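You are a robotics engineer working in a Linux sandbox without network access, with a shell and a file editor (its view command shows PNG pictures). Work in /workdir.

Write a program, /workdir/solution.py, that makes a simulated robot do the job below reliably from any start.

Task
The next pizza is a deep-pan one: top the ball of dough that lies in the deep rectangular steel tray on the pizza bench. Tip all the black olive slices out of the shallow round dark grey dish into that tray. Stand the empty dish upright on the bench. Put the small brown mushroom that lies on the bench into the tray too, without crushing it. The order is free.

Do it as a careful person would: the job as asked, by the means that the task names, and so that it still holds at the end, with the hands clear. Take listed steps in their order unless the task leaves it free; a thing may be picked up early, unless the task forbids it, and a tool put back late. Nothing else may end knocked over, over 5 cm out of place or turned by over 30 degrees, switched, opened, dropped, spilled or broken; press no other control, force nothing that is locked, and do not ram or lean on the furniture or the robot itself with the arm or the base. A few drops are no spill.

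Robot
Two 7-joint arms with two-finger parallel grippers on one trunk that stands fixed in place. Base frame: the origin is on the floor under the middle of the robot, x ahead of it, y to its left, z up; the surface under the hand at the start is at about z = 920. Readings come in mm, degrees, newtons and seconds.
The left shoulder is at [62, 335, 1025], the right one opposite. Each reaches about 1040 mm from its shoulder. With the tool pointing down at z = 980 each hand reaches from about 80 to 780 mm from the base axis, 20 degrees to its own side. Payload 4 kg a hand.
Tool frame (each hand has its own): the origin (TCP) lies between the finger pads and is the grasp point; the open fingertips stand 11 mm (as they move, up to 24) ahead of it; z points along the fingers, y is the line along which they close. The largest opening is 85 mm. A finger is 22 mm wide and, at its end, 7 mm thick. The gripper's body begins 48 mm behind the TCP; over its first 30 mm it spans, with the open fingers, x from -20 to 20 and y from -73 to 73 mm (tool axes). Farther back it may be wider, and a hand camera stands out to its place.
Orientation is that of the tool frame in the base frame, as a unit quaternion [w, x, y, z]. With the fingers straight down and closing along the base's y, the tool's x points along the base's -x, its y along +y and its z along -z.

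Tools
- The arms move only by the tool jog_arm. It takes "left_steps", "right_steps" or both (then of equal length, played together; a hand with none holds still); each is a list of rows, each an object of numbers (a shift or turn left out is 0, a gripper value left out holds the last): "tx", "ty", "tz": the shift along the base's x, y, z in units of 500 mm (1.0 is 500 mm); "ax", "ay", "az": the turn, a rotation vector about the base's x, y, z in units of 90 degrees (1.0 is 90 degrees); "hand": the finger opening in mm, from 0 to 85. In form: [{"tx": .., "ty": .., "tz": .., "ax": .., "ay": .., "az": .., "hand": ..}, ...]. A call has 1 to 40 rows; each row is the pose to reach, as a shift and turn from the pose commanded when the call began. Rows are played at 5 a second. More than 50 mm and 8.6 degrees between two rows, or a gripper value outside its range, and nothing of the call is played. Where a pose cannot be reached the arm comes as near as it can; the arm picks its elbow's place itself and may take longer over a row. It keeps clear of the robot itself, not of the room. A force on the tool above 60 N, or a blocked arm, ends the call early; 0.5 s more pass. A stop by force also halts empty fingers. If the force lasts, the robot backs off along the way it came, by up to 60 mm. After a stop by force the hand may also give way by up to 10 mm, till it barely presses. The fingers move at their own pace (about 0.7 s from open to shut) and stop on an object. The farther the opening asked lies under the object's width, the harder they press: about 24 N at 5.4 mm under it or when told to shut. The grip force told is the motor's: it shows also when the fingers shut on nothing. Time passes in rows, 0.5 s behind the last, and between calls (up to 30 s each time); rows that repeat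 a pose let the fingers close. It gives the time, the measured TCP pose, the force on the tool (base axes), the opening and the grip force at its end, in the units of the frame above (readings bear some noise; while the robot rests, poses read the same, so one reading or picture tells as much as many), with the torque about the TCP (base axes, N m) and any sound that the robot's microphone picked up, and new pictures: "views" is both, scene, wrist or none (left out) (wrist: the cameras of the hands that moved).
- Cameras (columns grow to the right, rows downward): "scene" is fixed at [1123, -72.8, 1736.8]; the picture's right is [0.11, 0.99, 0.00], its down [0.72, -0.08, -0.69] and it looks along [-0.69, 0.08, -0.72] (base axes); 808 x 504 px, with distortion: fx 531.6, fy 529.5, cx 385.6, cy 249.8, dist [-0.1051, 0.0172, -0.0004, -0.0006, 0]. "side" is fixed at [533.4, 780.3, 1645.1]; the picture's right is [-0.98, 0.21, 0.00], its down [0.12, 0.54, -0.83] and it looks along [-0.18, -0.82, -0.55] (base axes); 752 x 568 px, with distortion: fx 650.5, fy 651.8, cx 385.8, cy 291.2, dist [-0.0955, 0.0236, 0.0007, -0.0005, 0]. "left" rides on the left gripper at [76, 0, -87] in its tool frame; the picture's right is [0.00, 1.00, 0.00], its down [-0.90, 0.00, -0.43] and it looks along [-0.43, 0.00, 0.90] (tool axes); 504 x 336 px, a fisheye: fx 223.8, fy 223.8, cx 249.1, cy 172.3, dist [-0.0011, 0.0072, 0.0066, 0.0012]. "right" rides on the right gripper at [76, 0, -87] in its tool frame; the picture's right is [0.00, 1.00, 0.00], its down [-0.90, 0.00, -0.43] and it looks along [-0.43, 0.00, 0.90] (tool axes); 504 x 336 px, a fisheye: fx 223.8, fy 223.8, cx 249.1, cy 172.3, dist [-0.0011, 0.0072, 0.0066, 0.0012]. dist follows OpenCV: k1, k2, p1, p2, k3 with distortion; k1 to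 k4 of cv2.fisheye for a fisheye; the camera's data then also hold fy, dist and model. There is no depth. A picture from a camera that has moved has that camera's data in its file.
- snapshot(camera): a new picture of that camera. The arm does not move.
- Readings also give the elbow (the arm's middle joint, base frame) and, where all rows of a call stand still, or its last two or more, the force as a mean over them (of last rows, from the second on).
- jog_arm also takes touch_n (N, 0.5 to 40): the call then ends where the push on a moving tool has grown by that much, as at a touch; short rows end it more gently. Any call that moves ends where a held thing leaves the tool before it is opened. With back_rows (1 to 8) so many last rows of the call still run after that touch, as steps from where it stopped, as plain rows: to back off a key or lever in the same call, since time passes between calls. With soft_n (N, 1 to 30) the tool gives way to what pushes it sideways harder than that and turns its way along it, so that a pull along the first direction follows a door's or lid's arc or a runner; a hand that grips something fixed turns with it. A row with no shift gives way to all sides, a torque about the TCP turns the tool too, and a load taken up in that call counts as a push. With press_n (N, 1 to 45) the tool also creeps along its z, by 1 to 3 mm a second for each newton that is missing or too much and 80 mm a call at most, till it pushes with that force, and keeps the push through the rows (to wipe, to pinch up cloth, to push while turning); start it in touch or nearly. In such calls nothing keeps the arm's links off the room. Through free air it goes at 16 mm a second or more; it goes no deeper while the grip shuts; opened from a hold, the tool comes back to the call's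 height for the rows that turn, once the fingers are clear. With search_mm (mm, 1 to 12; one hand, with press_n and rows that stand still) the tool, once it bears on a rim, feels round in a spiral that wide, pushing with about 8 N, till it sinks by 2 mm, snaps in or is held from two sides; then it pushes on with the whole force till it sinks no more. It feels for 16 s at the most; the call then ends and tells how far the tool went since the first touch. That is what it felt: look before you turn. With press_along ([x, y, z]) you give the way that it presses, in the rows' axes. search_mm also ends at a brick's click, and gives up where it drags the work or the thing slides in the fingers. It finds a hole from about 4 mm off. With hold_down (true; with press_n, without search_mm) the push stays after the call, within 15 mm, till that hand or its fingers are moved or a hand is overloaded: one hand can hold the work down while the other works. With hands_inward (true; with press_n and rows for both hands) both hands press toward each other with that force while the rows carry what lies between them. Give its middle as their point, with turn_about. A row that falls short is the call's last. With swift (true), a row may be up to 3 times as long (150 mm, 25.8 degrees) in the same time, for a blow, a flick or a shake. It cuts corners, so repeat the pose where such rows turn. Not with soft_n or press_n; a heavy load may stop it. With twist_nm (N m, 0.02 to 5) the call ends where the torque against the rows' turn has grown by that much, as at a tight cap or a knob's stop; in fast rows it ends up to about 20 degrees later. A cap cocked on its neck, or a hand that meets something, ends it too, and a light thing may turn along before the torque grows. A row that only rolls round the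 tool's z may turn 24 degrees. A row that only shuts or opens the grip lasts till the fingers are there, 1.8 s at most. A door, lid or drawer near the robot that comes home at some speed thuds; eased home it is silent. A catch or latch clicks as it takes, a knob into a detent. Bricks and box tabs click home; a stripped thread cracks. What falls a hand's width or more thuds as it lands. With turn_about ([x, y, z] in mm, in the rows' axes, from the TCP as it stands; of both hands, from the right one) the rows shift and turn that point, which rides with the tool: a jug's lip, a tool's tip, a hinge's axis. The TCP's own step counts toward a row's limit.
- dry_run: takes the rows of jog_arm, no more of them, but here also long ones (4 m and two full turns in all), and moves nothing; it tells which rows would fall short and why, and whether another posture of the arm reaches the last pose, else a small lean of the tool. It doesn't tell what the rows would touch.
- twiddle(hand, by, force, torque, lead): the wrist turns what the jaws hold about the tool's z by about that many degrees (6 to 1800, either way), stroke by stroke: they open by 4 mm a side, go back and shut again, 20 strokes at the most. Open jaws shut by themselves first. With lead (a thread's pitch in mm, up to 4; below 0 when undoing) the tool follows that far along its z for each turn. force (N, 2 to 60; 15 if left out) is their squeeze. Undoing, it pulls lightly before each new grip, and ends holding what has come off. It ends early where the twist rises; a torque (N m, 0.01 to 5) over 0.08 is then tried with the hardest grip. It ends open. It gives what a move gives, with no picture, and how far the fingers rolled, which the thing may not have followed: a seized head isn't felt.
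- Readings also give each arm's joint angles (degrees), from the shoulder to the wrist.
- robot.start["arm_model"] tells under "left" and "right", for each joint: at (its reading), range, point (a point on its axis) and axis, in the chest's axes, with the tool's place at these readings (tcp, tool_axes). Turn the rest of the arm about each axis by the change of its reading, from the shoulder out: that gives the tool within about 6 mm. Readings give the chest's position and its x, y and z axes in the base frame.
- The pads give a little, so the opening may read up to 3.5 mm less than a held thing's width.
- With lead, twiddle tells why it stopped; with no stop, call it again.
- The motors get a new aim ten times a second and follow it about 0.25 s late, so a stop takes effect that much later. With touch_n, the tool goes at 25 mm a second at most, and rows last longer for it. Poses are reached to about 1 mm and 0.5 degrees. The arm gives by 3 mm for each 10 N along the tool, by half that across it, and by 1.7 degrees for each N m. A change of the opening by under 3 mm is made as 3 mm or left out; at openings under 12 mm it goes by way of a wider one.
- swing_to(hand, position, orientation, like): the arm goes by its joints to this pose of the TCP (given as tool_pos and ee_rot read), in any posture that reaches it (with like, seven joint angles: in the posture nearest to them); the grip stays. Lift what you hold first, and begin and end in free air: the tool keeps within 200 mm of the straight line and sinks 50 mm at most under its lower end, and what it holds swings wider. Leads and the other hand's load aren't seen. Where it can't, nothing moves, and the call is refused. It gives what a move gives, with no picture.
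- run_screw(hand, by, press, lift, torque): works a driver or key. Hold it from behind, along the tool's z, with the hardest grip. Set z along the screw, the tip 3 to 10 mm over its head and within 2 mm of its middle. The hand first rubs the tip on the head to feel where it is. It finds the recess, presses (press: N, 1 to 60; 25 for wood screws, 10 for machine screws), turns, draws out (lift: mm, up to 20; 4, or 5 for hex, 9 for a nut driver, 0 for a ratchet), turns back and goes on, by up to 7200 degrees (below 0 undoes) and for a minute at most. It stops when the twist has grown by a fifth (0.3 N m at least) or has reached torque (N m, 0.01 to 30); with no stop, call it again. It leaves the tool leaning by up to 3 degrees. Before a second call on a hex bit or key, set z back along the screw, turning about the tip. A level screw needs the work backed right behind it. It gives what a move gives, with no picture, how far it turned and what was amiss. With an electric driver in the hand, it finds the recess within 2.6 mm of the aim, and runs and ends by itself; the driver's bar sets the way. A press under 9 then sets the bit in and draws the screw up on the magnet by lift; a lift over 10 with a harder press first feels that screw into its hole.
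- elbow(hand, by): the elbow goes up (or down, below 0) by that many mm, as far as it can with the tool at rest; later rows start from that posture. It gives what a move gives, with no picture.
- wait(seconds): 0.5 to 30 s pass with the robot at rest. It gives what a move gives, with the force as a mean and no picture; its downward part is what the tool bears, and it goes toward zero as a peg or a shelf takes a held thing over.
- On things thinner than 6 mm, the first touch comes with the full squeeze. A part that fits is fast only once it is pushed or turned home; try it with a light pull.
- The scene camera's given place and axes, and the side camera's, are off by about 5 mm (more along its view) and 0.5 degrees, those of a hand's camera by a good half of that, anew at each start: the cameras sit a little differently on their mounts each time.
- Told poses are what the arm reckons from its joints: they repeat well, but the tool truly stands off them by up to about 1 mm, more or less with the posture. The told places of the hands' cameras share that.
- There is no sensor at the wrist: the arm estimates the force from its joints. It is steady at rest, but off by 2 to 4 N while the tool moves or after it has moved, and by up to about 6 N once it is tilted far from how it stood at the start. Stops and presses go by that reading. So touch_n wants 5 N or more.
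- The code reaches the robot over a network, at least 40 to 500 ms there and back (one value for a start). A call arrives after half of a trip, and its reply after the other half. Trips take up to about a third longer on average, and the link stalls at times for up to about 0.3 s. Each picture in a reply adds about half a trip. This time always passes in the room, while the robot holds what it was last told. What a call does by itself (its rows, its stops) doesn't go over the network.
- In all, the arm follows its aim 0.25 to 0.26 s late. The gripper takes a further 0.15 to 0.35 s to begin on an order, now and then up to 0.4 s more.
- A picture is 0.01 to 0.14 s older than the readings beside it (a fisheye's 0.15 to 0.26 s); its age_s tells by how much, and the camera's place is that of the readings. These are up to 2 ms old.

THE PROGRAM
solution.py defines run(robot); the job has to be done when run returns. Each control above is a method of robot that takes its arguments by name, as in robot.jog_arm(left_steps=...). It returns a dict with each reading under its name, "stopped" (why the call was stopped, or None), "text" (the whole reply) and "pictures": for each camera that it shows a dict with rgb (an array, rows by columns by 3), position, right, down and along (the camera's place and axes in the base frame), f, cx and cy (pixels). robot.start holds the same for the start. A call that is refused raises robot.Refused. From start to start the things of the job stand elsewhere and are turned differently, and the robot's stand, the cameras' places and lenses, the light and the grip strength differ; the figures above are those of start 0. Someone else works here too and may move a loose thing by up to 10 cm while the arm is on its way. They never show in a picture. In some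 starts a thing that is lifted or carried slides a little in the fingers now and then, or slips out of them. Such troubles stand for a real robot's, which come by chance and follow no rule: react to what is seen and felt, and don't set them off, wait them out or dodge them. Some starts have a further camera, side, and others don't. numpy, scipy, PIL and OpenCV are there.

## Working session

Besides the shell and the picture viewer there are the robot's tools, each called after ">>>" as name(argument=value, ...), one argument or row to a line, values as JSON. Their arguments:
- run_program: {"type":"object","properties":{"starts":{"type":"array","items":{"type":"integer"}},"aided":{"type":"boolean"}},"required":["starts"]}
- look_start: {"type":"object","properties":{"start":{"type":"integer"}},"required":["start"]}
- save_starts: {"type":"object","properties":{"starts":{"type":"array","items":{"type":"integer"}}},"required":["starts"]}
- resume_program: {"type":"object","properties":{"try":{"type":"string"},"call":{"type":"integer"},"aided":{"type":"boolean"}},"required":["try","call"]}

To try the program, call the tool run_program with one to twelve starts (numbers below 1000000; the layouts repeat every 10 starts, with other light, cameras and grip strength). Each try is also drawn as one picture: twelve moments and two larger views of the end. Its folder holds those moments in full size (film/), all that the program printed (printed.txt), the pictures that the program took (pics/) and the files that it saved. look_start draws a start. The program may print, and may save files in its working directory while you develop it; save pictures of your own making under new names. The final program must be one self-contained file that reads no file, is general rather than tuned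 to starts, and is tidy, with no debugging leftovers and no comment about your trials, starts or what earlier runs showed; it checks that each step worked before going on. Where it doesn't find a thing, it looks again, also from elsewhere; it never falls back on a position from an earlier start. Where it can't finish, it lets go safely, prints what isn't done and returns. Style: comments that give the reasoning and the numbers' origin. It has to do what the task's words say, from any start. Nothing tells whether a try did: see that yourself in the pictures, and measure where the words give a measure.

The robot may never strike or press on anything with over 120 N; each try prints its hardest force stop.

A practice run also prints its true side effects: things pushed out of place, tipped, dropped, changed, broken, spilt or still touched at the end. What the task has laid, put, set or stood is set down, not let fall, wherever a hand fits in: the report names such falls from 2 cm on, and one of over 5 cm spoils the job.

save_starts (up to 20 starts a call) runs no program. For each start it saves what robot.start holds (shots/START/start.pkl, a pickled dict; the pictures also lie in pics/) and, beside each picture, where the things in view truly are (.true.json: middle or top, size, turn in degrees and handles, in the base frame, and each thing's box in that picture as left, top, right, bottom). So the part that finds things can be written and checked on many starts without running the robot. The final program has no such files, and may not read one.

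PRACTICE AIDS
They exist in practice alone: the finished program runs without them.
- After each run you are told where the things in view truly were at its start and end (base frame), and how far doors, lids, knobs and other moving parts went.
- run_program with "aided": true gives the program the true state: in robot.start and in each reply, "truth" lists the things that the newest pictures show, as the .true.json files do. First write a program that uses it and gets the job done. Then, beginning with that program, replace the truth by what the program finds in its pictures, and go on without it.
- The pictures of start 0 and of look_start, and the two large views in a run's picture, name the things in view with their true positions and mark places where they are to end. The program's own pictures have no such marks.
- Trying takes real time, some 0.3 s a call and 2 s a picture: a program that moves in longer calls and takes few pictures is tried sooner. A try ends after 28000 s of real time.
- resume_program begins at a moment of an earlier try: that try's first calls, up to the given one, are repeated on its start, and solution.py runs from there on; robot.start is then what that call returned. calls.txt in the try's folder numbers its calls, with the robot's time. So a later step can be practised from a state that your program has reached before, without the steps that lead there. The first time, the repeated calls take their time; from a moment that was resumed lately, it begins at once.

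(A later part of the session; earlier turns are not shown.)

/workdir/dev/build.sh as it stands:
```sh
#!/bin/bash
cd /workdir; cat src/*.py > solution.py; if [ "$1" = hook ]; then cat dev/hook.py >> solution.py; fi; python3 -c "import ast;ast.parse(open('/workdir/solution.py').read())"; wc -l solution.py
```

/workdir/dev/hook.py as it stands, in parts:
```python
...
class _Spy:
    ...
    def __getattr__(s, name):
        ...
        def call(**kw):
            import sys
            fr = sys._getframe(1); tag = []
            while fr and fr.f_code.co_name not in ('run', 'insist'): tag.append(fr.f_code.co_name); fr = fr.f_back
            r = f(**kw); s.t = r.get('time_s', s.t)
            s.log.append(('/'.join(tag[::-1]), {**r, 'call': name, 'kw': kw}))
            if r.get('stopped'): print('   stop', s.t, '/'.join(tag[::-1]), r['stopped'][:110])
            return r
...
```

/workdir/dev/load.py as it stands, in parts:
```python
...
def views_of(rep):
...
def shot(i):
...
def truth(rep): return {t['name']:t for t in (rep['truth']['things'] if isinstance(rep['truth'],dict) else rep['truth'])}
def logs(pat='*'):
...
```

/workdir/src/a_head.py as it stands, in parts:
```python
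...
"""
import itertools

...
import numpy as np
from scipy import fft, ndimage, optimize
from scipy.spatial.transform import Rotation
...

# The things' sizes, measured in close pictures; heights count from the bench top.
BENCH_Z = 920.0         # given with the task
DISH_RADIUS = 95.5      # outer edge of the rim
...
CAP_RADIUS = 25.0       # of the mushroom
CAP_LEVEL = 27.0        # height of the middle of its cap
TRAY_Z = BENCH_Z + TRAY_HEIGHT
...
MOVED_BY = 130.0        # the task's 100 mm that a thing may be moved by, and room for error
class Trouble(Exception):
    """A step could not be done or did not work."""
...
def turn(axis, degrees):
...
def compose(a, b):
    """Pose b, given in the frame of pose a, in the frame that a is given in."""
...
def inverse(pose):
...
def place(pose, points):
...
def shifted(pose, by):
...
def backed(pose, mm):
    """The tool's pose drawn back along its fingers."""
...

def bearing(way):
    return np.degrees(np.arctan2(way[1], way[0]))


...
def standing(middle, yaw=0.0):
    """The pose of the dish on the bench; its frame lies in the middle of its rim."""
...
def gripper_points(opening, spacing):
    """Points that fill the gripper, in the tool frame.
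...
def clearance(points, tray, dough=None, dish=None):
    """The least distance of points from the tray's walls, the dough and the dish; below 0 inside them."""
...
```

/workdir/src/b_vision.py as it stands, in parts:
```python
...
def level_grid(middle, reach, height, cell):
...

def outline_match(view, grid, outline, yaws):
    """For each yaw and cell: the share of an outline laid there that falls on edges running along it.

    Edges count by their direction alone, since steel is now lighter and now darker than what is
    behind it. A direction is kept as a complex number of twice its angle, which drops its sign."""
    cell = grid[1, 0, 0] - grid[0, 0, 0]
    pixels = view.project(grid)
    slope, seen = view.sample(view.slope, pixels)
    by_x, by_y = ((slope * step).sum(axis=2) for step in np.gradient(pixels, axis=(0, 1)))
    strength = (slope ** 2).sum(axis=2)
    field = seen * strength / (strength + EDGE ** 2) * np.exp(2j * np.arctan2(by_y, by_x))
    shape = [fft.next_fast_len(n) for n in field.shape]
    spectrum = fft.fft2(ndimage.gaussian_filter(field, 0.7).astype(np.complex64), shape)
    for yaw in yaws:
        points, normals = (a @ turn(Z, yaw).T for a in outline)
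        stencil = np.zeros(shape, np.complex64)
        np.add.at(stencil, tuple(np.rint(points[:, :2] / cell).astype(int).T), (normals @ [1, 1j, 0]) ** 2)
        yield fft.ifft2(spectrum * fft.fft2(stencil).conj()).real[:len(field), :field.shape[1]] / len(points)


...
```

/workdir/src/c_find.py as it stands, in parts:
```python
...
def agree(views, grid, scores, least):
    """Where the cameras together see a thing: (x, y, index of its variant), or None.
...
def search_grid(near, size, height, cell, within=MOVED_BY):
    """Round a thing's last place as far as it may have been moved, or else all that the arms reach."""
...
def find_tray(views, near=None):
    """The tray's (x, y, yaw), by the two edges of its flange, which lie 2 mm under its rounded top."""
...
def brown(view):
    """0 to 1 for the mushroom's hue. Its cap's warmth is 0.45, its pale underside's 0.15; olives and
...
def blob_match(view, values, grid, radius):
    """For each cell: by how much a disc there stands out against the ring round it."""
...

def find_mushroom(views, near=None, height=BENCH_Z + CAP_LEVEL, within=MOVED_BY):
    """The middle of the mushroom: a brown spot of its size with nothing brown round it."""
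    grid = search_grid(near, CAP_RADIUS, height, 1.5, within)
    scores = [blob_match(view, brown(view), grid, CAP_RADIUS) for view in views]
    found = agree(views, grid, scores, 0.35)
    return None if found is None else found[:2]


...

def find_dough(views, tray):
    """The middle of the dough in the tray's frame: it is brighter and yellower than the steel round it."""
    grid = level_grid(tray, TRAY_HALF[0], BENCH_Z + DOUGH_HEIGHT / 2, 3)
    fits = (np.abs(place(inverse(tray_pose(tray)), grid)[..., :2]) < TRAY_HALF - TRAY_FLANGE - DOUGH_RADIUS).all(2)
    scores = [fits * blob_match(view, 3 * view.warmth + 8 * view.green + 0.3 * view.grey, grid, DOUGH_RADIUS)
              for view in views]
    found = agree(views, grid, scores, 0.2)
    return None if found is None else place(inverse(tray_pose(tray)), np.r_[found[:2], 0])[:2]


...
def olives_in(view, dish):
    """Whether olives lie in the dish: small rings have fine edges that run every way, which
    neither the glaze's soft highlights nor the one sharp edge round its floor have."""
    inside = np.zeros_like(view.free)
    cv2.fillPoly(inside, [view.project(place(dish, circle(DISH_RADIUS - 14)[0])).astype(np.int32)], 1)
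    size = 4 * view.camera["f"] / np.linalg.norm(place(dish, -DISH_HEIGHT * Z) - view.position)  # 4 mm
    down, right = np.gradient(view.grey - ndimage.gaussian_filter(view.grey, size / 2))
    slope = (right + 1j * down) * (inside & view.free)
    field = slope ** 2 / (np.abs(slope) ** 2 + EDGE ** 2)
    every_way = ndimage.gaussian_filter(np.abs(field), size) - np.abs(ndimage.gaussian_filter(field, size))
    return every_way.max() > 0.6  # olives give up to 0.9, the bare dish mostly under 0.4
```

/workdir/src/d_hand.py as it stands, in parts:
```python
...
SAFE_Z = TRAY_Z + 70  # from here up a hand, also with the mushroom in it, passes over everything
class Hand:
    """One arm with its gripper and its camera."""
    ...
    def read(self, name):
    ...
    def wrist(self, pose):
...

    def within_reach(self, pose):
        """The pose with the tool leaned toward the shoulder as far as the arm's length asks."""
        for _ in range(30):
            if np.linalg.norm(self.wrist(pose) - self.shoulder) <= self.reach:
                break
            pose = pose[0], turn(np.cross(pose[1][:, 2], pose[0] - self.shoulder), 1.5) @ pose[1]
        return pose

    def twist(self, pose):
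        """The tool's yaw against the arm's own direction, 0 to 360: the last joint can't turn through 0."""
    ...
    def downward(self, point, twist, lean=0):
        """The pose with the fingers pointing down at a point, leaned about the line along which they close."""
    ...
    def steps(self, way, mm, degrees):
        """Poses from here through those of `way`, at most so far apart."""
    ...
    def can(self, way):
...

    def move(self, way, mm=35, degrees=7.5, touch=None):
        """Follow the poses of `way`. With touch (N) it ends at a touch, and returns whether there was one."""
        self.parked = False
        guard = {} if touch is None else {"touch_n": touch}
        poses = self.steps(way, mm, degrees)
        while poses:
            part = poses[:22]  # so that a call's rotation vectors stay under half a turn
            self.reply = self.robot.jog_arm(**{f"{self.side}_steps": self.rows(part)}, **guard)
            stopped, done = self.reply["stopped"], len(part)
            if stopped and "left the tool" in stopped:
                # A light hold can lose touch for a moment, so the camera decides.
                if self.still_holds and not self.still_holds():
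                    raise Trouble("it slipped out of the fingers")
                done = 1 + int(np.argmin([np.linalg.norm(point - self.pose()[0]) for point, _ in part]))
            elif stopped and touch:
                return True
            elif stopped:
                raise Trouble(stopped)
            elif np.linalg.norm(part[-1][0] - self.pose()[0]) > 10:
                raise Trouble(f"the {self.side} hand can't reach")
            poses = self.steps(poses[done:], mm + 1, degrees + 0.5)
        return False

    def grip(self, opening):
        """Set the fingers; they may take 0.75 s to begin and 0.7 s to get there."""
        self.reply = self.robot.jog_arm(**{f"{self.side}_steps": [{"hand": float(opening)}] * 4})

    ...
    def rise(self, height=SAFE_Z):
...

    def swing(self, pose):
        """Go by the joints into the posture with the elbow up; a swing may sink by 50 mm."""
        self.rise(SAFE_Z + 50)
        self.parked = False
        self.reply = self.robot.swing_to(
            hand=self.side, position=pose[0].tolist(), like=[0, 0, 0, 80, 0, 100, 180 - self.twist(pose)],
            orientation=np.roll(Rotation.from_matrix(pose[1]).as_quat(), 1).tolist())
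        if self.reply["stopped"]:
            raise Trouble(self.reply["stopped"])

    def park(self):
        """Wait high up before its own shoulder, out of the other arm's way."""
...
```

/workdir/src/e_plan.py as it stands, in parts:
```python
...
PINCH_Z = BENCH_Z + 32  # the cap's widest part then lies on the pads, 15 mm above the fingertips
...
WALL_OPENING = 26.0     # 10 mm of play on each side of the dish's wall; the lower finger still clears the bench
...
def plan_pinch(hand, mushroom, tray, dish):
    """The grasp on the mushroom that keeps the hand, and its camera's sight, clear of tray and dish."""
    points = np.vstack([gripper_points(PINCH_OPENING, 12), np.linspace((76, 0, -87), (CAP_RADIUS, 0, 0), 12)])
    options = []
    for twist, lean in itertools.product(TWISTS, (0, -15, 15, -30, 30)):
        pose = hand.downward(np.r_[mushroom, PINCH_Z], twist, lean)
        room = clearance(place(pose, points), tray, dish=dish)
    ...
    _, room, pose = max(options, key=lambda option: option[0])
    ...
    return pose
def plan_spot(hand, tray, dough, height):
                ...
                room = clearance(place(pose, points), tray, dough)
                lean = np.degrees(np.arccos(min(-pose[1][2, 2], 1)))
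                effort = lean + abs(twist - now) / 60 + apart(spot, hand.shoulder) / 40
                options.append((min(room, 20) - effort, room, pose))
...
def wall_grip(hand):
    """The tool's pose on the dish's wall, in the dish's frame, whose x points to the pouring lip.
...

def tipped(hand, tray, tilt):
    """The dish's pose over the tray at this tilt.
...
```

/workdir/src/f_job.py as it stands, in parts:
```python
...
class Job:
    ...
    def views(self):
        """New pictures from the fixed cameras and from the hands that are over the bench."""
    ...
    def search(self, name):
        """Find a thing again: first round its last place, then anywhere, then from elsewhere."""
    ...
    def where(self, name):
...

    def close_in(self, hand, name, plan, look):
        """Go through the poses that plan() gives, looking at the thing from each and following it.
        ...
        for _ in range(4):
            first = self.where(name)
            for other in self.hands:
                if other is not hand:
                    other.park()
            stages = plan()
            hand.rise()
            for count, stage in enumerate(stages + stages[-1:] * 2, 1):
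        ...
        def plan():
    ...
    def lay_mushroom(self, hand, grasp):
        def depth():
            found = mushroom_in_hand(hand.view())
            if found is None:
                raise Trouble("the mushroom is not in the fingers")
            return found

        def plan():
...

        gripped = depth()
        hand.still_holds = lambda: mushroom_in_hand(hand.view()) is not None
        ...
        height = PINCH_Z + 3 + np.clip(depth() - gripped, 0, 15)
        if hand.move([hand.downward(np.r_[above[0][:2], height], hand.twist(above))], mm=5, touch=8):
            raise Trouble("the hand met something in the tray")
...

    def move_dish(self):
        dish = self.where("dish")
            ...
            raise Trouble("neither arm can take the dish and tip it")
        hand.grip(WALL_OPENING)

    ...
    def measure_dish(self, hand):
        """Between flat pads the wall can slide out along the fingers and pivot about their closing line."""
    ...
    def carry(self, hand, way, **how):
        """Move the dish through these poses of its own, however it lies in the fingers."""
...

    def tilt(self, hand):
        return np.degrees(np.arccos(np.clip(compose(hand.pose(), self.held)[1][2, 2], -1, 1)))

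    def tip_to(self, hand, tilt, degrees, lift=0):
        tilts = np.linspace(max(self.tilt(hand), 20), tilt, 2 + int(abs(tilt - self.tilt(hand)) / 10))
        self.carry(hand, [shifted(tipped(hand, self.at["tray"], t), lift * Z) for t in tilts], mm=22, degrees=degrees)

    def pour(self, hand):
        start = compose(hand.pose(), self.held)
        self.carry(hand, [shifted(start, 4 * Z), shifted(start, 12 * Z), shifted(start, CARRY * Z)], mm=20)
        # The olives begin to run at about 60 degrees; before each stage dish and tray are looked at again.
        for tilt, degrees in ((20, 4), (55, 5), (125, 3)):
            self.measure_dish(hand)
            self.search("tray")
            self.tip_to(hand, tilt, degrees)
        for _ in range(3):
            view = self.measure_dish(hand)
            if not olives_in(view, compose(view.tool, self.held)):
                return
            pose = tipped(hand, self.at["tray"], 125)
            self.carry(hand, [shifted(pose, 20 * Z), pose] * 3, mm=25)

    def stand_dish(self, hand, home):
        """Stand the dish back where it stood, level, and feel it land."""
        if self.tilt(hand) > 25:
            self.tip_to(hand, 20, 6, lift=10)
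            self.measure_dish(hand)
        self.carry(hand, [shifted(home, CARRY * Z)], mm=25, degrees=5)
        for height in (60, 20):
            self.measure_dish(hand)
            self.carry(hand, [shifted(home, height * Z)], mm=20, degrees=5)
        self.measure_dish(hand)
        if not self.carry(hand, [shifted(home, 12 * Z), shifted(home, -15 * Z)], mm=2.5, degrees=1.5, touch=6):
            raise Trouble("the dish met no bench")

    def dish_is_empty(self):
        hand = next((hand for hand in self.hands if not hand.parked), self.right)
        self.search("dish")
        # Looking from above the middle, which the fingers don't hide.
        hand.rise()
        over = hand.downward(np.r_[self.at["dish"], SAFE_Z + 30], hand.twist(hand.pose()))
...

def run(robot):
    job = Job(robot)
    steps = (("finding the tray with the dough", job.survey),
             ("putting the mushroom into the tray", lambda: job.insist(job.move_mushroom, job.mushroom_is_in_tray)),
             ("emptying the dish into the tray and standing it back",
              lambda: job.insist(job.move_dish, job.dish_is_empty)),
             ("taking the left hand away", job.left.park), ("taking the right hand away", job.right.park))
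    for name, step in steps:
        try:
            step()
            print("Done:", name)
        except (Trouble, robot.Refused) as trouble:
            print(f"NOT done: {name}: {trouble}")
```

```bash
cd /workdir; sed -i 's/^CAP_LEVEL = 27.0 .*/CAP_LEVEL = 31.0        # height of the middle of its brown top/' src/a_head.py; cd dev; cat > t21.py <<'E'
from load import *
for i in range(0,40):
    s,t=shot(i); V=views_of(s); c=np.array(t['mushroom']['centre'])
    grid=search_grid(None,CAP_RADIUS,BENCH_Z+CAP_LEVEL,1.5); d=np.linalg.norm(grid[...,:2]-c[:2],axis=2); line=f'{i:2d}'
    for n in ('scene','side','left','right'):
        if n not in V: continue
        sc=blob_match(V[n],brown(V[n]),grid,CAP_RADIUS)[0]; riv=np.where(d>60,sc,0); k=np.unravel_index(riv.argmax(),riv.shape)
        line+=f" | {n[:2]} {sc[d<25].max():.2f} {riv.max():.2f} {grid[k][0]:4.0f},{grid[k][1]:4.0f}"
    print(line)
E
python3 t21.py
```

```text
 0 | sc 0.70 0.22  336, -18 | si 0.82 0.34  786,  14 | le 0.84 0.27  627,-209 | ri 0.63 0.31  512,-409
 1 | sc 0.89 0.21  539,-533 | si 0.92 0.29  503,-499 | le 0.92 0.37  872, 208 | ri 0.88 0.44  870, 102
 2 | sc 0.93 0.17  606,-429 | si 0.88 0.24  645,-476 | le 0.81 0.31  647,-198 | ri 0.56 0.30  609, 212
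 3 | sc 0.91 0.24  658,-409 | si 0.47 0.23  714,-126 | le 0.88 0.42  627,-166 | ri 0.82 0.31  526,-456
 4 | sc 0.84 0.26  773, -29 | si 0.93 0.31  786,  30 | le 0.79 0.41  627,-164 | ri 0.67 0.28  528,-452
 5 | sc 0.95 0.28  530,-452 | si 0.85 0.19  402,  18 | le 0.89 0.36  634, 624 | ri 0.55 0.31  854, 457
 6 | sc 0.82 0.24  413,-350 | si 0.89 0.24  413,-429 | le 0.92 0.57  872, 257 | ri 0.90 0.30  485,-456
 7 | sc 0.87 0.25  501,-409 | si 0.75 0.23  665, 192 | le 0.90 0.45  872, 255 | ri 0.74 0.42  856, 122
 8 | sc 0.77 0.32  771,-112 | si 0.85 0.23  719,   3 | le 0.89 0.39  631,-213 | ri 0.75 0.31  534,-501
 9 | sc 0.90 0.25  606,-409 | si 0.89 0.28  829, 140 | le 0.78 0.28  602,-134 | ri 0.07 0.28  568,-411
10 | sc 0.85 0.28  728,-173 | si 0.68 0.24  793,-292 | le 0.84 0.26  622,-170 | ri 0.69 0.33  528,-499
11 | sc 0.76 0.30  750,-362 | si 0.70 0.24  552,-528 | le 0.90 0.39  872, 205 | ri 0.86 0.66  865,  93
12 | sc 0.79 0.27  850,-209 | si 0.93 0.33  130, 406 | le 0.74 0.30  652,-202 | ri 0.60 0.35  681,-267
13 | sc 0.87 0.19  744, 198 | si 0.64 0.27  552,-440 | le 0.88 0.27  478,-249 | ri 0.85 0.36  582,-404
14 | sc 0.89 0.27  840,-368 | si 0.85 0.29  611,-486 | le 0.82 0.31  629,-159 | ri 0.53 0.28  575,-216
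15 | sc 0.90 0.32  773,  70 | si 0.76 0.23  692, -36 | le 0.88 0.23  622,-159 | ri 0.65 0.28  512,-360
16 | sc 0.80 0.23  413, 594 | si 0.88 0.29  498,-436 | le 0.88 0.47  872, 257 | ri 0.85 0.48  701,-602
17 | sc 0.54 0.27  476, -38 | si 0.82 0.24  660,  68 | le 0.86 0.47  872, 259 | ri 0.00 0.33  582,  -6
18 | sc 0.81 0.24  814,-450 | si 0.71 0.23  512,-105 | le 0.90 0.29  532,-483 | ri 0.82 0.35  534,-499
19 | sc 0.89 0.29  872,-308 | si 0.85 0.38  834, 113 | le 0.74 0.25  690,  95 | ri 0.09 0.27  528,-220
20 | sc 0.86 0.31  550,-512 | si 0.69 0.31  780,-105 | le 0.86 0.24  526,-481 | ri 0.74 0.31  526,-497
21 | sc 0.59 0.19  519,-528 | si 0.90 0.28  498,-501 | le 0.90 0.39  872, 208 | ri 0.85 0.34  856,  90
22 | sc 0.93 0.28  343, 448 | si 0.80 0.27  768, 180 | le 0.71 0.34  699,  39 | ri 0.43 0.38  573,-458
23 | sc 0.89 0.36  782,  75 | si 0.90 0.26  148,-490 | le 0.91 0.26  642,-389 | ri 0.84 0.34  512,-362
24 | sc 0.92 0.35  872,-380 | si 0.85 0.21  386, 624 | le 0.76 0.36  624,-159 | ri 0.62 0.31  624,-245
25 | sc 0.90 0.26  724,  54 | si 0.87 0.25  665,  59 | le 0.89 0.31  618,-162 | ri 0.79 0.31  460,-308
26 | sc 0.71 0.23  130,  41 | si 0.86 0.28  737,  77 | le 0.90 0.52  872, 252 | ri 0.85 0.35  534,-404
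27 | sc 0.79 0.33  854, 622 | si 0.85 0.23  552,-472 | le 0.90 0.46  870, 259 | ri 0.00 0.34  868, 453
28 | sc 0.77 0.27  816,-418 | si 0.86 0.26  658,-425 | le 0.90 0.27  642,  -6 | ri 0.68 0.34  548,-303
29 | sc 0.90 0.28  598,-393 | si 0.63 0.21  645,-425 | le 0.81 0.23  593,-193 | ri 0.21 0.32  580,-411
30 | sc 0.79 0.26  510,  46 | si 0.69 0.25  696, -83 | le 0.87 0.22  528,-476 | ri 0.68 0.34  631,-303
31 | sc 0.78 0.24  472,-112 | si 0.87 0.28  246, 414 | le 0.90 0.35  872, 205 | ri 0.84 0.56  872, 111
32 | sc 0.92 0.26  606,-456 | si 0.87 0.24  598,-468 | le 0.80 0.36  629, 624 | ri 0.66 0.33  822, 617
33 | sc 0.90 0.35  773,  88 | si 0.89 0.21  690, -38 | le 0.88 0.28  634,  39 | ri 0.87 0.29  580,-396
34 | sc 0.89 0.32  791,  88 | si 0.82 0.27  696, -29 | le 0.76 0.35  616,-159 | ri 0.54 0.30  256,-332
35 | sc 0.92 0.23  730,  34 | si 0.94 0.27  775,  97 | le 0.89 0.30  620,-159 | ri 0.68 0.31  582,-404
36 | sc 0.89 0.31  501,-454 | si 0.55 0.25  510,-463 | le 0.89 0.43  872, 255 | ri 0.85 0.45  870, 131
37 | sc 0.89 0.24  454,-254 | si 0.78 0.21  692, 198 | le 0.90 0.47  872, 257 | ri 0.00 0.29  568, -22
38 | sc 0.95 0.24  568,-267 | si 0.81 0.26  870,-290 | le 0.90 0.26  476,-299 | ri 0.77 0.33  526,-497
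39 | sc 0.91 0.31  606,-396 | si 0.93 0.21  710,-353 | le 0.78 0.23  521,-213 | ri 0.05 0.29  575,-409
```

```bash
cd /workdir; python3 - <<'E'
def sub(p,a,b,n=1):
    s=open(p).read(); assert s.count(a)>=1,(p,a); open(p,'w').write(s.replace(a,b))
def between(p,a,b,new):
    s=open(p).read(); i=s.index(a); j=s.index(b,i) if b else len(s); open(p,'w').write(s[:i]+new+s[j:])
sub('src/a_head.py','from scipy import fft, ndimage, optimize','from scipy import fft, ndimage')
sub('src/a_head.py','''def bearing(way):''','''def tilt_of(axis):
    """The angle of a unit vector from the vertical."""
    return float(np.degrees(np.arccos(np.clip(axis[2], -1, 1))))


def bearing(way):''')
sub('src/b_vision.py','''def outline_match(''','''def cell_of(grid):
    return np.linalg.norm(grid[1, 0] - grid[0, 0])


def outline_match(''')
for p in ('src/b_vision.py','src/c_find.py'): sub(p,'cell = grid[1, 0, 0] - grid[0, 0, 0]','cell = cell_of(grid)')
between('src/c_find.py','def find_mushroom','def find_dough','''def find_mushroom(views, near=None, within=MOVED_BY):
    """The middle of the mushroom: a brown spot of its size with nothing brown round it.

    In full view it scores over 0.7. The end of a wooden handle can come near that, so a
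    weaker spot is believed only close to where the mushroom was."""
    grid = search_grid(near, CAP_RADIUS, BENCH_Z + CAP_LEVEL, 1.5, within)
    scores = [blob_match(view, brown(view), grid, CAP_RADIUS) for view in views]
    found = agree(views, grid, scores, 0.68 if near is None else 0.4)
    return None if found is None else found[:2]


def mushroom_in_hand(view):
    """How far ahead of the TCP the mushroom sits in the fingers; None if it isn't there.

    The camera looks at the fingers from the side, so what lies farther out shows nearer to it."""
    grid = level_grid((0, 0), 70, 0, 1.5)
    score = blob_match(view, brown(view), place(view.tool, grid), CAP_RADIUS)[0]
    x, y, _ = grid[score >= score.max() - 0.02].mean(axis=0)
    depth = x * CAMERA[2] / (x - CAMERA[0])
    return depth if score.max() > 0.35 and abs(y) < 12 and abs(depth) < 30 else None


''')
sub('src/a_head.py','''# The things' sizes''','''CAMERA = np.array([76.0, 0.0, -87.0])  # a hand's camera in its tool frame

# The things' sizes''')
sub('src/c_find.py','return every_way.max() > 0.6  # olives give up to 0.9, the bare dish mostly under 0.4','return every_way.max() > 0.45  # a single slice gives 0.6, the bare dish up to 0.3')
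between('src/d_hand.py','    def move(self','    def grip(','''    def gap(self, pose):
        """How far the tool is from a pose; a degree counts as 2 mm."""
        point, axes = compose(inverse(self.pose()), pose)
        return np.linalg.norm(point) + 2 * np.degrees(Rotation.from_matrix(axes).magnitude())

    def move(self, way, mm=35, degrees=7.5, touch=None):
        """Follow the poses of `way`. With touch (N) it ends at a touch, and returns whether there was one."""
        self.parked = False
        guard = {} if touch is None else {"touch_n": touch}
        ahead = self.steps(way, mm, degrees)
        while ahead:
            part = ahead[:20]  # so that a call's rotation vectors stay under half a turn
            rows = self.rows(self.steps(part[:1], mm + 1, degrees + 0.5) + part[1:])
            self.reply = self.robot.jog_arm(**{f"{self.side}_steps": rows}, **guard)
            stopped = self.reply["stopped"]
            if stopped and "left the tool" in stopped:
                # A light hold can lose touch for a moment, so it is tested before it is given up.
                if self.still_holds and not self.still_holds():
                    raise Trouble("it slipped out of the fingers")
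            elif stopped and touch:
                return True
            elif stopped:
                raise Trouble(stopped)
            # A call also ends at a row that falls a little short; the rest may well be in reach.
            gaps = [self.gap(pose) for pose in part]
            ahead = ahead[len(part) if gaps[-1] < 12 and not stopped else int(np.argmin(gaps)) + 1:]
            if min(gaps) > (40 if ahead else 12):
                raise Trouble(f"the {self.side} hand can't reach")
        return False

''')
between('src/d_hand.py','    def swing(self','        if self.reply["stopped"]:','''    def swing(self, pose, posture=None):
        """Go by the joints into a posture, by default with the elbow up; a swing may sink by 50 mm."""
        self.rise(SAFE_Z + 50)
        self.parked = False
        self.reply = self.robot.swing_to(
            hand=self.side, position=pose[0].tolist(),
            orientation=np.roll(Rotation.from_matrix(pose[1]).as_quat(), 1).tolist(),
            like=posture or [0, 0, 0, 80, 0, 100, 180 - self.twist(pose)])
''')
sub('src/d_hand.py','''    def within_reach(''','''    def stretch(self, pose):
        return np.linalg.norm(self.wrist(pose) - self.shoulder)

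    def within_reach(''')
sub('src/d_hand.py','if np.linalg.norm(self.wrist(pose) - self.shoulder) <= self.reach:','if self.stretch(pose) <= self.reach:')
sub('src/e_plan.py','np.linspace((76, 0, -87), (CAP_RADIUS, 0, 0), 12)','np.linspace(CAMERA, CAP_RADIUS * X, 12)')
sub('src/e_plan.py','''                lean = np.degrees(np.arccos(min(-pose[1][2, 2], 1)))
                effort = lean + abs''','''                effort = tilt_of(-pose[1][:, 2]) + abs''')
between('src/e_plan.py','def tipped(',None,'''FULL_TILT = 132  # the last slices catch on the lip and hang there up to about 125 degrees
CARRY = TRAY_Z + 30 - BENCH_Z  # the lift that takes the dish's bottom 30 mm over the flange
FOLDED = 275  # the least distance from shoulder to wrist; the elbow's stop is at 243
# The pour swings the elbow half way round the shoulder's upright axis. Begun from these joint angles,
# that takes the first joint toward its middle; in the mirror posture it would run into its stop.
POURING_POSTURE = [110, 30, 70, 100, -15, 60, 55]


def tipped(hand, tray, tilt, lift=0):
    """The dish's pose over the tray at this tilt.

    It pours toward the arm's own side, which the wrist can follow well past the upright. The lip
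    stays 25 mm short of the middle, as the olives fly on. It sinks to just above the flange as
    soon as the dish's bottom has risen clear of it, and rises again as the hand comes down."""
    heading = turn(Z, hand.sign * np.interp(tilt, (20, 60, 120), (40, 60, 80)))
    height = TRAY_Z + lift + np.interp(tilt, (20, 45, 65, 110, FULL_TILT), (64, 26, 8, 8, 30))
    axes = heading @ turn(Y, tilt)
    pose = np.r_[tray[:2], height] - 25 * heading[:, 0] - DISH_RADIUS * axes[:, 0], axes
    # The tray is wide enough to bring the lip up to 40 mm nearer where the arm is too short.
    tool = compose(pose, wall_grip(hand))
    nearer = (hand.shoulder - hand.wrist(tool)) * [1, 1, 0]
    return shifted(pose, np.clip(1.2 * (hand.stretch(tool) - hand.reach), 0, 40) * nearer / np.linalg.norm(nearer))


def wall_grasp(hand, dish, yaw=40):
    """At a yaw of 40 degrees the grasp lies on the side of the dish that faces the robot."""
    return compose(standing(dish, hand.sign * yaw), wall_grip(hand))


def slack(hand, dish, tray):
    """How far the arm stays from being folded up at the dish and from being stretched out over the tray."""
    return min(hand.stretch(wall_grasp(hand, dish)) - FOLDED,
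               hand.reach - hand.stretch(compose(tipped(hand, tray, 45), wall_grip(hand))))


def plan_wall_grasp(hand, dish, tray):
    """A grasp from which the arm, in the posture that it has, can do the whole pour; or None."""
    pour = [compose(tipped(hand, tray, tilt), wall_grip(hand)) for tilt in (20, 45, 65, 90, 110, FULL_TILT)]
    for yaw in (40, 55, 25, 70, 10):
        grasp = wall_grasp(hand, dish, yaw)
        if (hand.stretch(grasp) > FOLDED and clearance(place(grasp, gripper_points(WALL_OPENING, 12)), tray) > 10
                and hand.can([shifted(grasp, CARRY * Z), grasp, shifted(grasp, CARRY * Z)] + pour)):
            return grasp
    return None
''')
p='src/f_job.py'
sub(p,'''            for other in self.hands:
                if other is not hand:
                    other.park()
            stages = plan()
''','''            stages = plan()
''')
sub(p,'''    def close_in(''','''    def clear_the_way(self, hand):
        (self.left if hand is self.right else self.right).park()

    def close_in(''')
sub(p,'''            first = self.where(name)
''','''            self.clear_the_way(hand)
            first = self.at[name]
''')
sub(p,'''        def depth():
            found = mushroom_in_hand(hand.view())
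            if found is None:
                raise Trouble("the mushroom is not in the fingers")
            return found
''','''        depths = []

        def holds():
            depth = mushroom_in_hand(hand.view())
            depths.extend([] if depth is None else [depth])
            return depth is not None or hand.read("finger_force") > 0.6  # free fingers read 0.2 at most

        def check():
            if not holds():
                raise Trouble("the mushroom is not in the fingers")
''')
between(p,'        gripped = depth()','        if hand.move([hand.downward(np.r_[above','''        check()
        hand.still_holds = holds
        hand.move([backed(grasp, 30)], mm=10)
        check()
        hand.rise()
        check()
        above = self.close_in(hand, "tray", plan, lambda near: find_tray(self.views(), near))
        check()
        # The tray's floor lies 2 mm over the bench; what the mushroom has slid down is allowed for.
        height = PINCH_Z + 3 + (np.clip(depths[-1] - depths[0], 0, 15) if depths else 0)
''')
between(p,'    def move_dish(self):','        hand.grip(WALL_OPENING)','''    def hand_for_dish(self):
        """Bring the arm that is better placed for the pour over the dish; if it can't do it, the other."""
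        dish, tray = self.where("dish"), self.at["tray"]
        for hand in sorted(self.hands, key=lambda hand: -slack(hand, dish, tray)):
            self.clear_the_way(hand)
            with contextlib.suppress(self.robot.Refused):
                hand.swing(shifted(wall_grasp(hand, dish), 210 * Z), POURING_POSTURE)
                if plan_wall_grasp(hand, dish, tray):
                    return hand
        raise Trouble("neither arm can take the dish and tip it")

    def move_dish(self):
        hand = self.hand_for_dish()
''')
sub('src/a_head.py','import itertools','import contextlib\nimport itertools')
between(p,'    def tilt(self','    def dish_is_empty','''    def tilt(self, hand):
        return tilt_of(compose(hand.pose(), self.held)[1][:, 2])

    def tip_to(self, hand, tilt, degrees, lift=0):
        tilts = np.linspace(max(self.tilt(hand), 20), tilt, 2 + int(abs(tilt - self.tilt(hand)) / 10))
        self.carry(hand, [tipped(hand, self.at["tray"], t, lift) for t in tilts], mm=22, degrees=degrees)

    def right_dish(self, hand):
        """Turn the dish back, higher than before, since it may hang lower in the fingers by now."""
        self.measure_dish(hand)
        self.tip_to(hand, 20, 6, lift=25)
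        return self.measure_dish(hand)

    def pour(self, hand):
        start = compose(hand.pose(), self.held)
        self.carry(hand, [shifted(start, 4 * Z), shifted(start, 12 * Z), shifted(start, CARRY * Z)], mm=20)
        for stroke in (20, 32, 44):
            # The olives begin to run at about 60 degrees; before each stage dish and tray are looked at again.
            for tilt, degrees in ((20, 4), (55, 5), (FULL_TILT, 3)):
                self.measure_dish(hand)
                self.search("tray")
                self.tip_to(hand, tilt, degrees)
            # A level shake throws off what hangs on the lip. A hard one turns the dish in the fingers,
            # so it begins gently; a slice that stayed slides back into view as the dish is righted.
            pose = compose(hand.pose(), self.held)
            self.carry(hand, [shifted(pose, stroke * np.cross(Z, pose[1][:, 1])), pose] * 3, mm=stroke + 2)
            view = self.right_dish(hand)
            if not olives_in(view, compose(view.tool, self.held)):
                return

    def stand_dish(self, hand, home):
        """Stand the dish back where it stood, level, and feel it land."""
        if self.tilt(hand) > 40:
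            self.right_dish(hand)
        self.carry(hand, [shifted(home, CARRY * Z)], mm=25, degrees=5)
        for height in (60, 20):
            self.measure_dish(hand)
            self.carry(hand, [shifted(home, height * Z)], mm=20, degrees=5)
        self.measure_dish(hand)
        # Its height in the fingers is known to 8 mm, so by 12 mm under its old place it stands for sure.
        self.carry(hand, [shifted(home, 12 * Z), shifted(home, -12 * Z)], mm=2.5, degrees=1.5, touch=6)

''')
between(p,'def run(robot)',None,'''def run(robot):
    def step(name, action, *arguments):
        try:
            action(*arguments)
        except (Trouble, robot.Refused) as trouble:
            print(f"NOT done: {name}: {trouble}")
            return False
        print("Done:", name)
        return True

    job = Job(robot)
    if step("finding the tray with the dough, without which nothing can be done", job.survey):
        step("putting the mushroom into the tray", job.insist, job.move_mushroom, job.mushroom_is_in_tray)
        step("emptying the dish into the tray and standing it back", job.insist, job.move_dish, job.dish_is_empty)
    for hand in job.hands:
        step(f"taking the {hand.side} hand away", hand.park)
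''')
E
sed -i "s/not in ('run', 'insist')/not in ('run', 'insist', 'step')/" dev/hook.py
cat >> dev/hook.py <<'E'
E
dev/build.sh hook; cd dev; cat > t22.py <<'E'
from load import *
class R: pass
for i in range(10):
    s,t=shot(i); r=R(); r.start=s; T=np.r_[t['dough tray']['centre'][:2],90]; D=np.array(t['stoneware dish']['centre'][:2])
    print(i,[(side,round(slack(Hand(r,side),D,T))) for side in('left','right')])
for run_,tag,r in logs('01[23]*'):
    if r.get('call')=='snapshot' and 'left' in r['pictures'] and ('depth' in tag or tag.endswith('<lambda>/view')):
        v=views_of(r)['left']; c=np.array(truth(r)['mushroom']['centre']); d=mushroom_in_hand(v)
        print(run_[-1],place(inverse(v.tool),c).round(),None if d is None else round(d,1),end=' ; ')
E
python3 t22.py
```

```text
997 solution.py
0 [('left', 23), ('right', 47)]
1 [('left', 56), ('right', 28)]
2 [('left', 9), ('right', 0)]
3 [('left', 44), ('right', 28)]
4 [('left', 44), ('right', 28)]
5 [('left', 44), ('right', 31)]
6 [('left', 78), ('right', 60)]
7 [('left', 80), ('right', 60)]
8 [('left', 24), ('right', 40)]
9 [('left', 25), ('right', 0)]
0 [ 1. -0. 10.] 3.3 ; 0 [ 1. -1. 10.] 3.2 ; 0 [ 2. -1. 10.] 3.2 ; 0 [ 2. -1. 10.] 3.9 ; 1 [ 2.  0. 10.] 4.2 ; 1 [ 2.  0. 10.] 4.9 ; 1 [ 2.  1. 10.] 3.7 ; 1 [ 2. -0. 10.] 4.9 ; 2 [ 1.  1. 10.] 4.2 ; 2 [ 2.  1. 10.] 2.6 ; 2 [ 2.  0. 10.] 4.0 ; 2 [ 3.  1. 10.] 2.0 ; 3 [ 8. -0.  9.] 4.8 ; 3 [ 9. -0.  8.] 4.6 ; 3 [ 8. -0.  8.] 4.4 ; 3 [ 8. -0.  8.] 4.4 ; 3 [ 3. -2. 12.] 5.2 ; 3 [ 3. -2. 13.] 5.3 ; 3 [ 2. -2. 13.] 6.9 ; 3 [ 1. -3. 13.] 3.1 ; 4 [ 1.  1. 10.] 4.8 ; 4 [ 1.  0. 12.] 4.4 ; 4 [-0.  0. 10.] 4.7 ; 4 [ 0. -0. 11.] 4.2 ; 5 [ 3.  1. 10.] 2.4 ; 5 [ 3.  1. 11.] 2.4 ; 5 [ 4.  0. 10.] 2.8 ; 5 [ 3. -0. 10.] 4.0 ; 6 [6. 0. 9.] 6.8 ; 6 [6. 1. 9.] 7.0 ; 6 [ 6. -0.  9.]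 7.2 ; 6 [ 5. -0.  9.] 7.0 ; 7 [ 2.  0. 10.] 2.4 ; 7 [ 2.  0. 11.] 3.0 ; 7 [  9. -30.  64.] None ; 7 [  3. -32.  64.] None ; 7 [-2.  0. 13.] 3.3 ; 7 [-2.  2. 12.] 2.5 ; 7 [-3.  1. 13.] 2.4 ; 7 [-2. -0. 13.] 4.9 ; 8 [ 6. -1. 11.] 3.3 ; 8 [ 6.  0. 10.] 3.6 ; 8 [ 6.  1. 11.] 3.9 ; 8 [ 6.  1. 10.] 5.3 ; 9 [-0.  0. 11.] 3.1 ; 9 [-1. -0. 11.] 3.0 ; 9 [-1. -0. 11.] 1.8 ; 9 [-0. -0. 11.] 1.7 ; 
```

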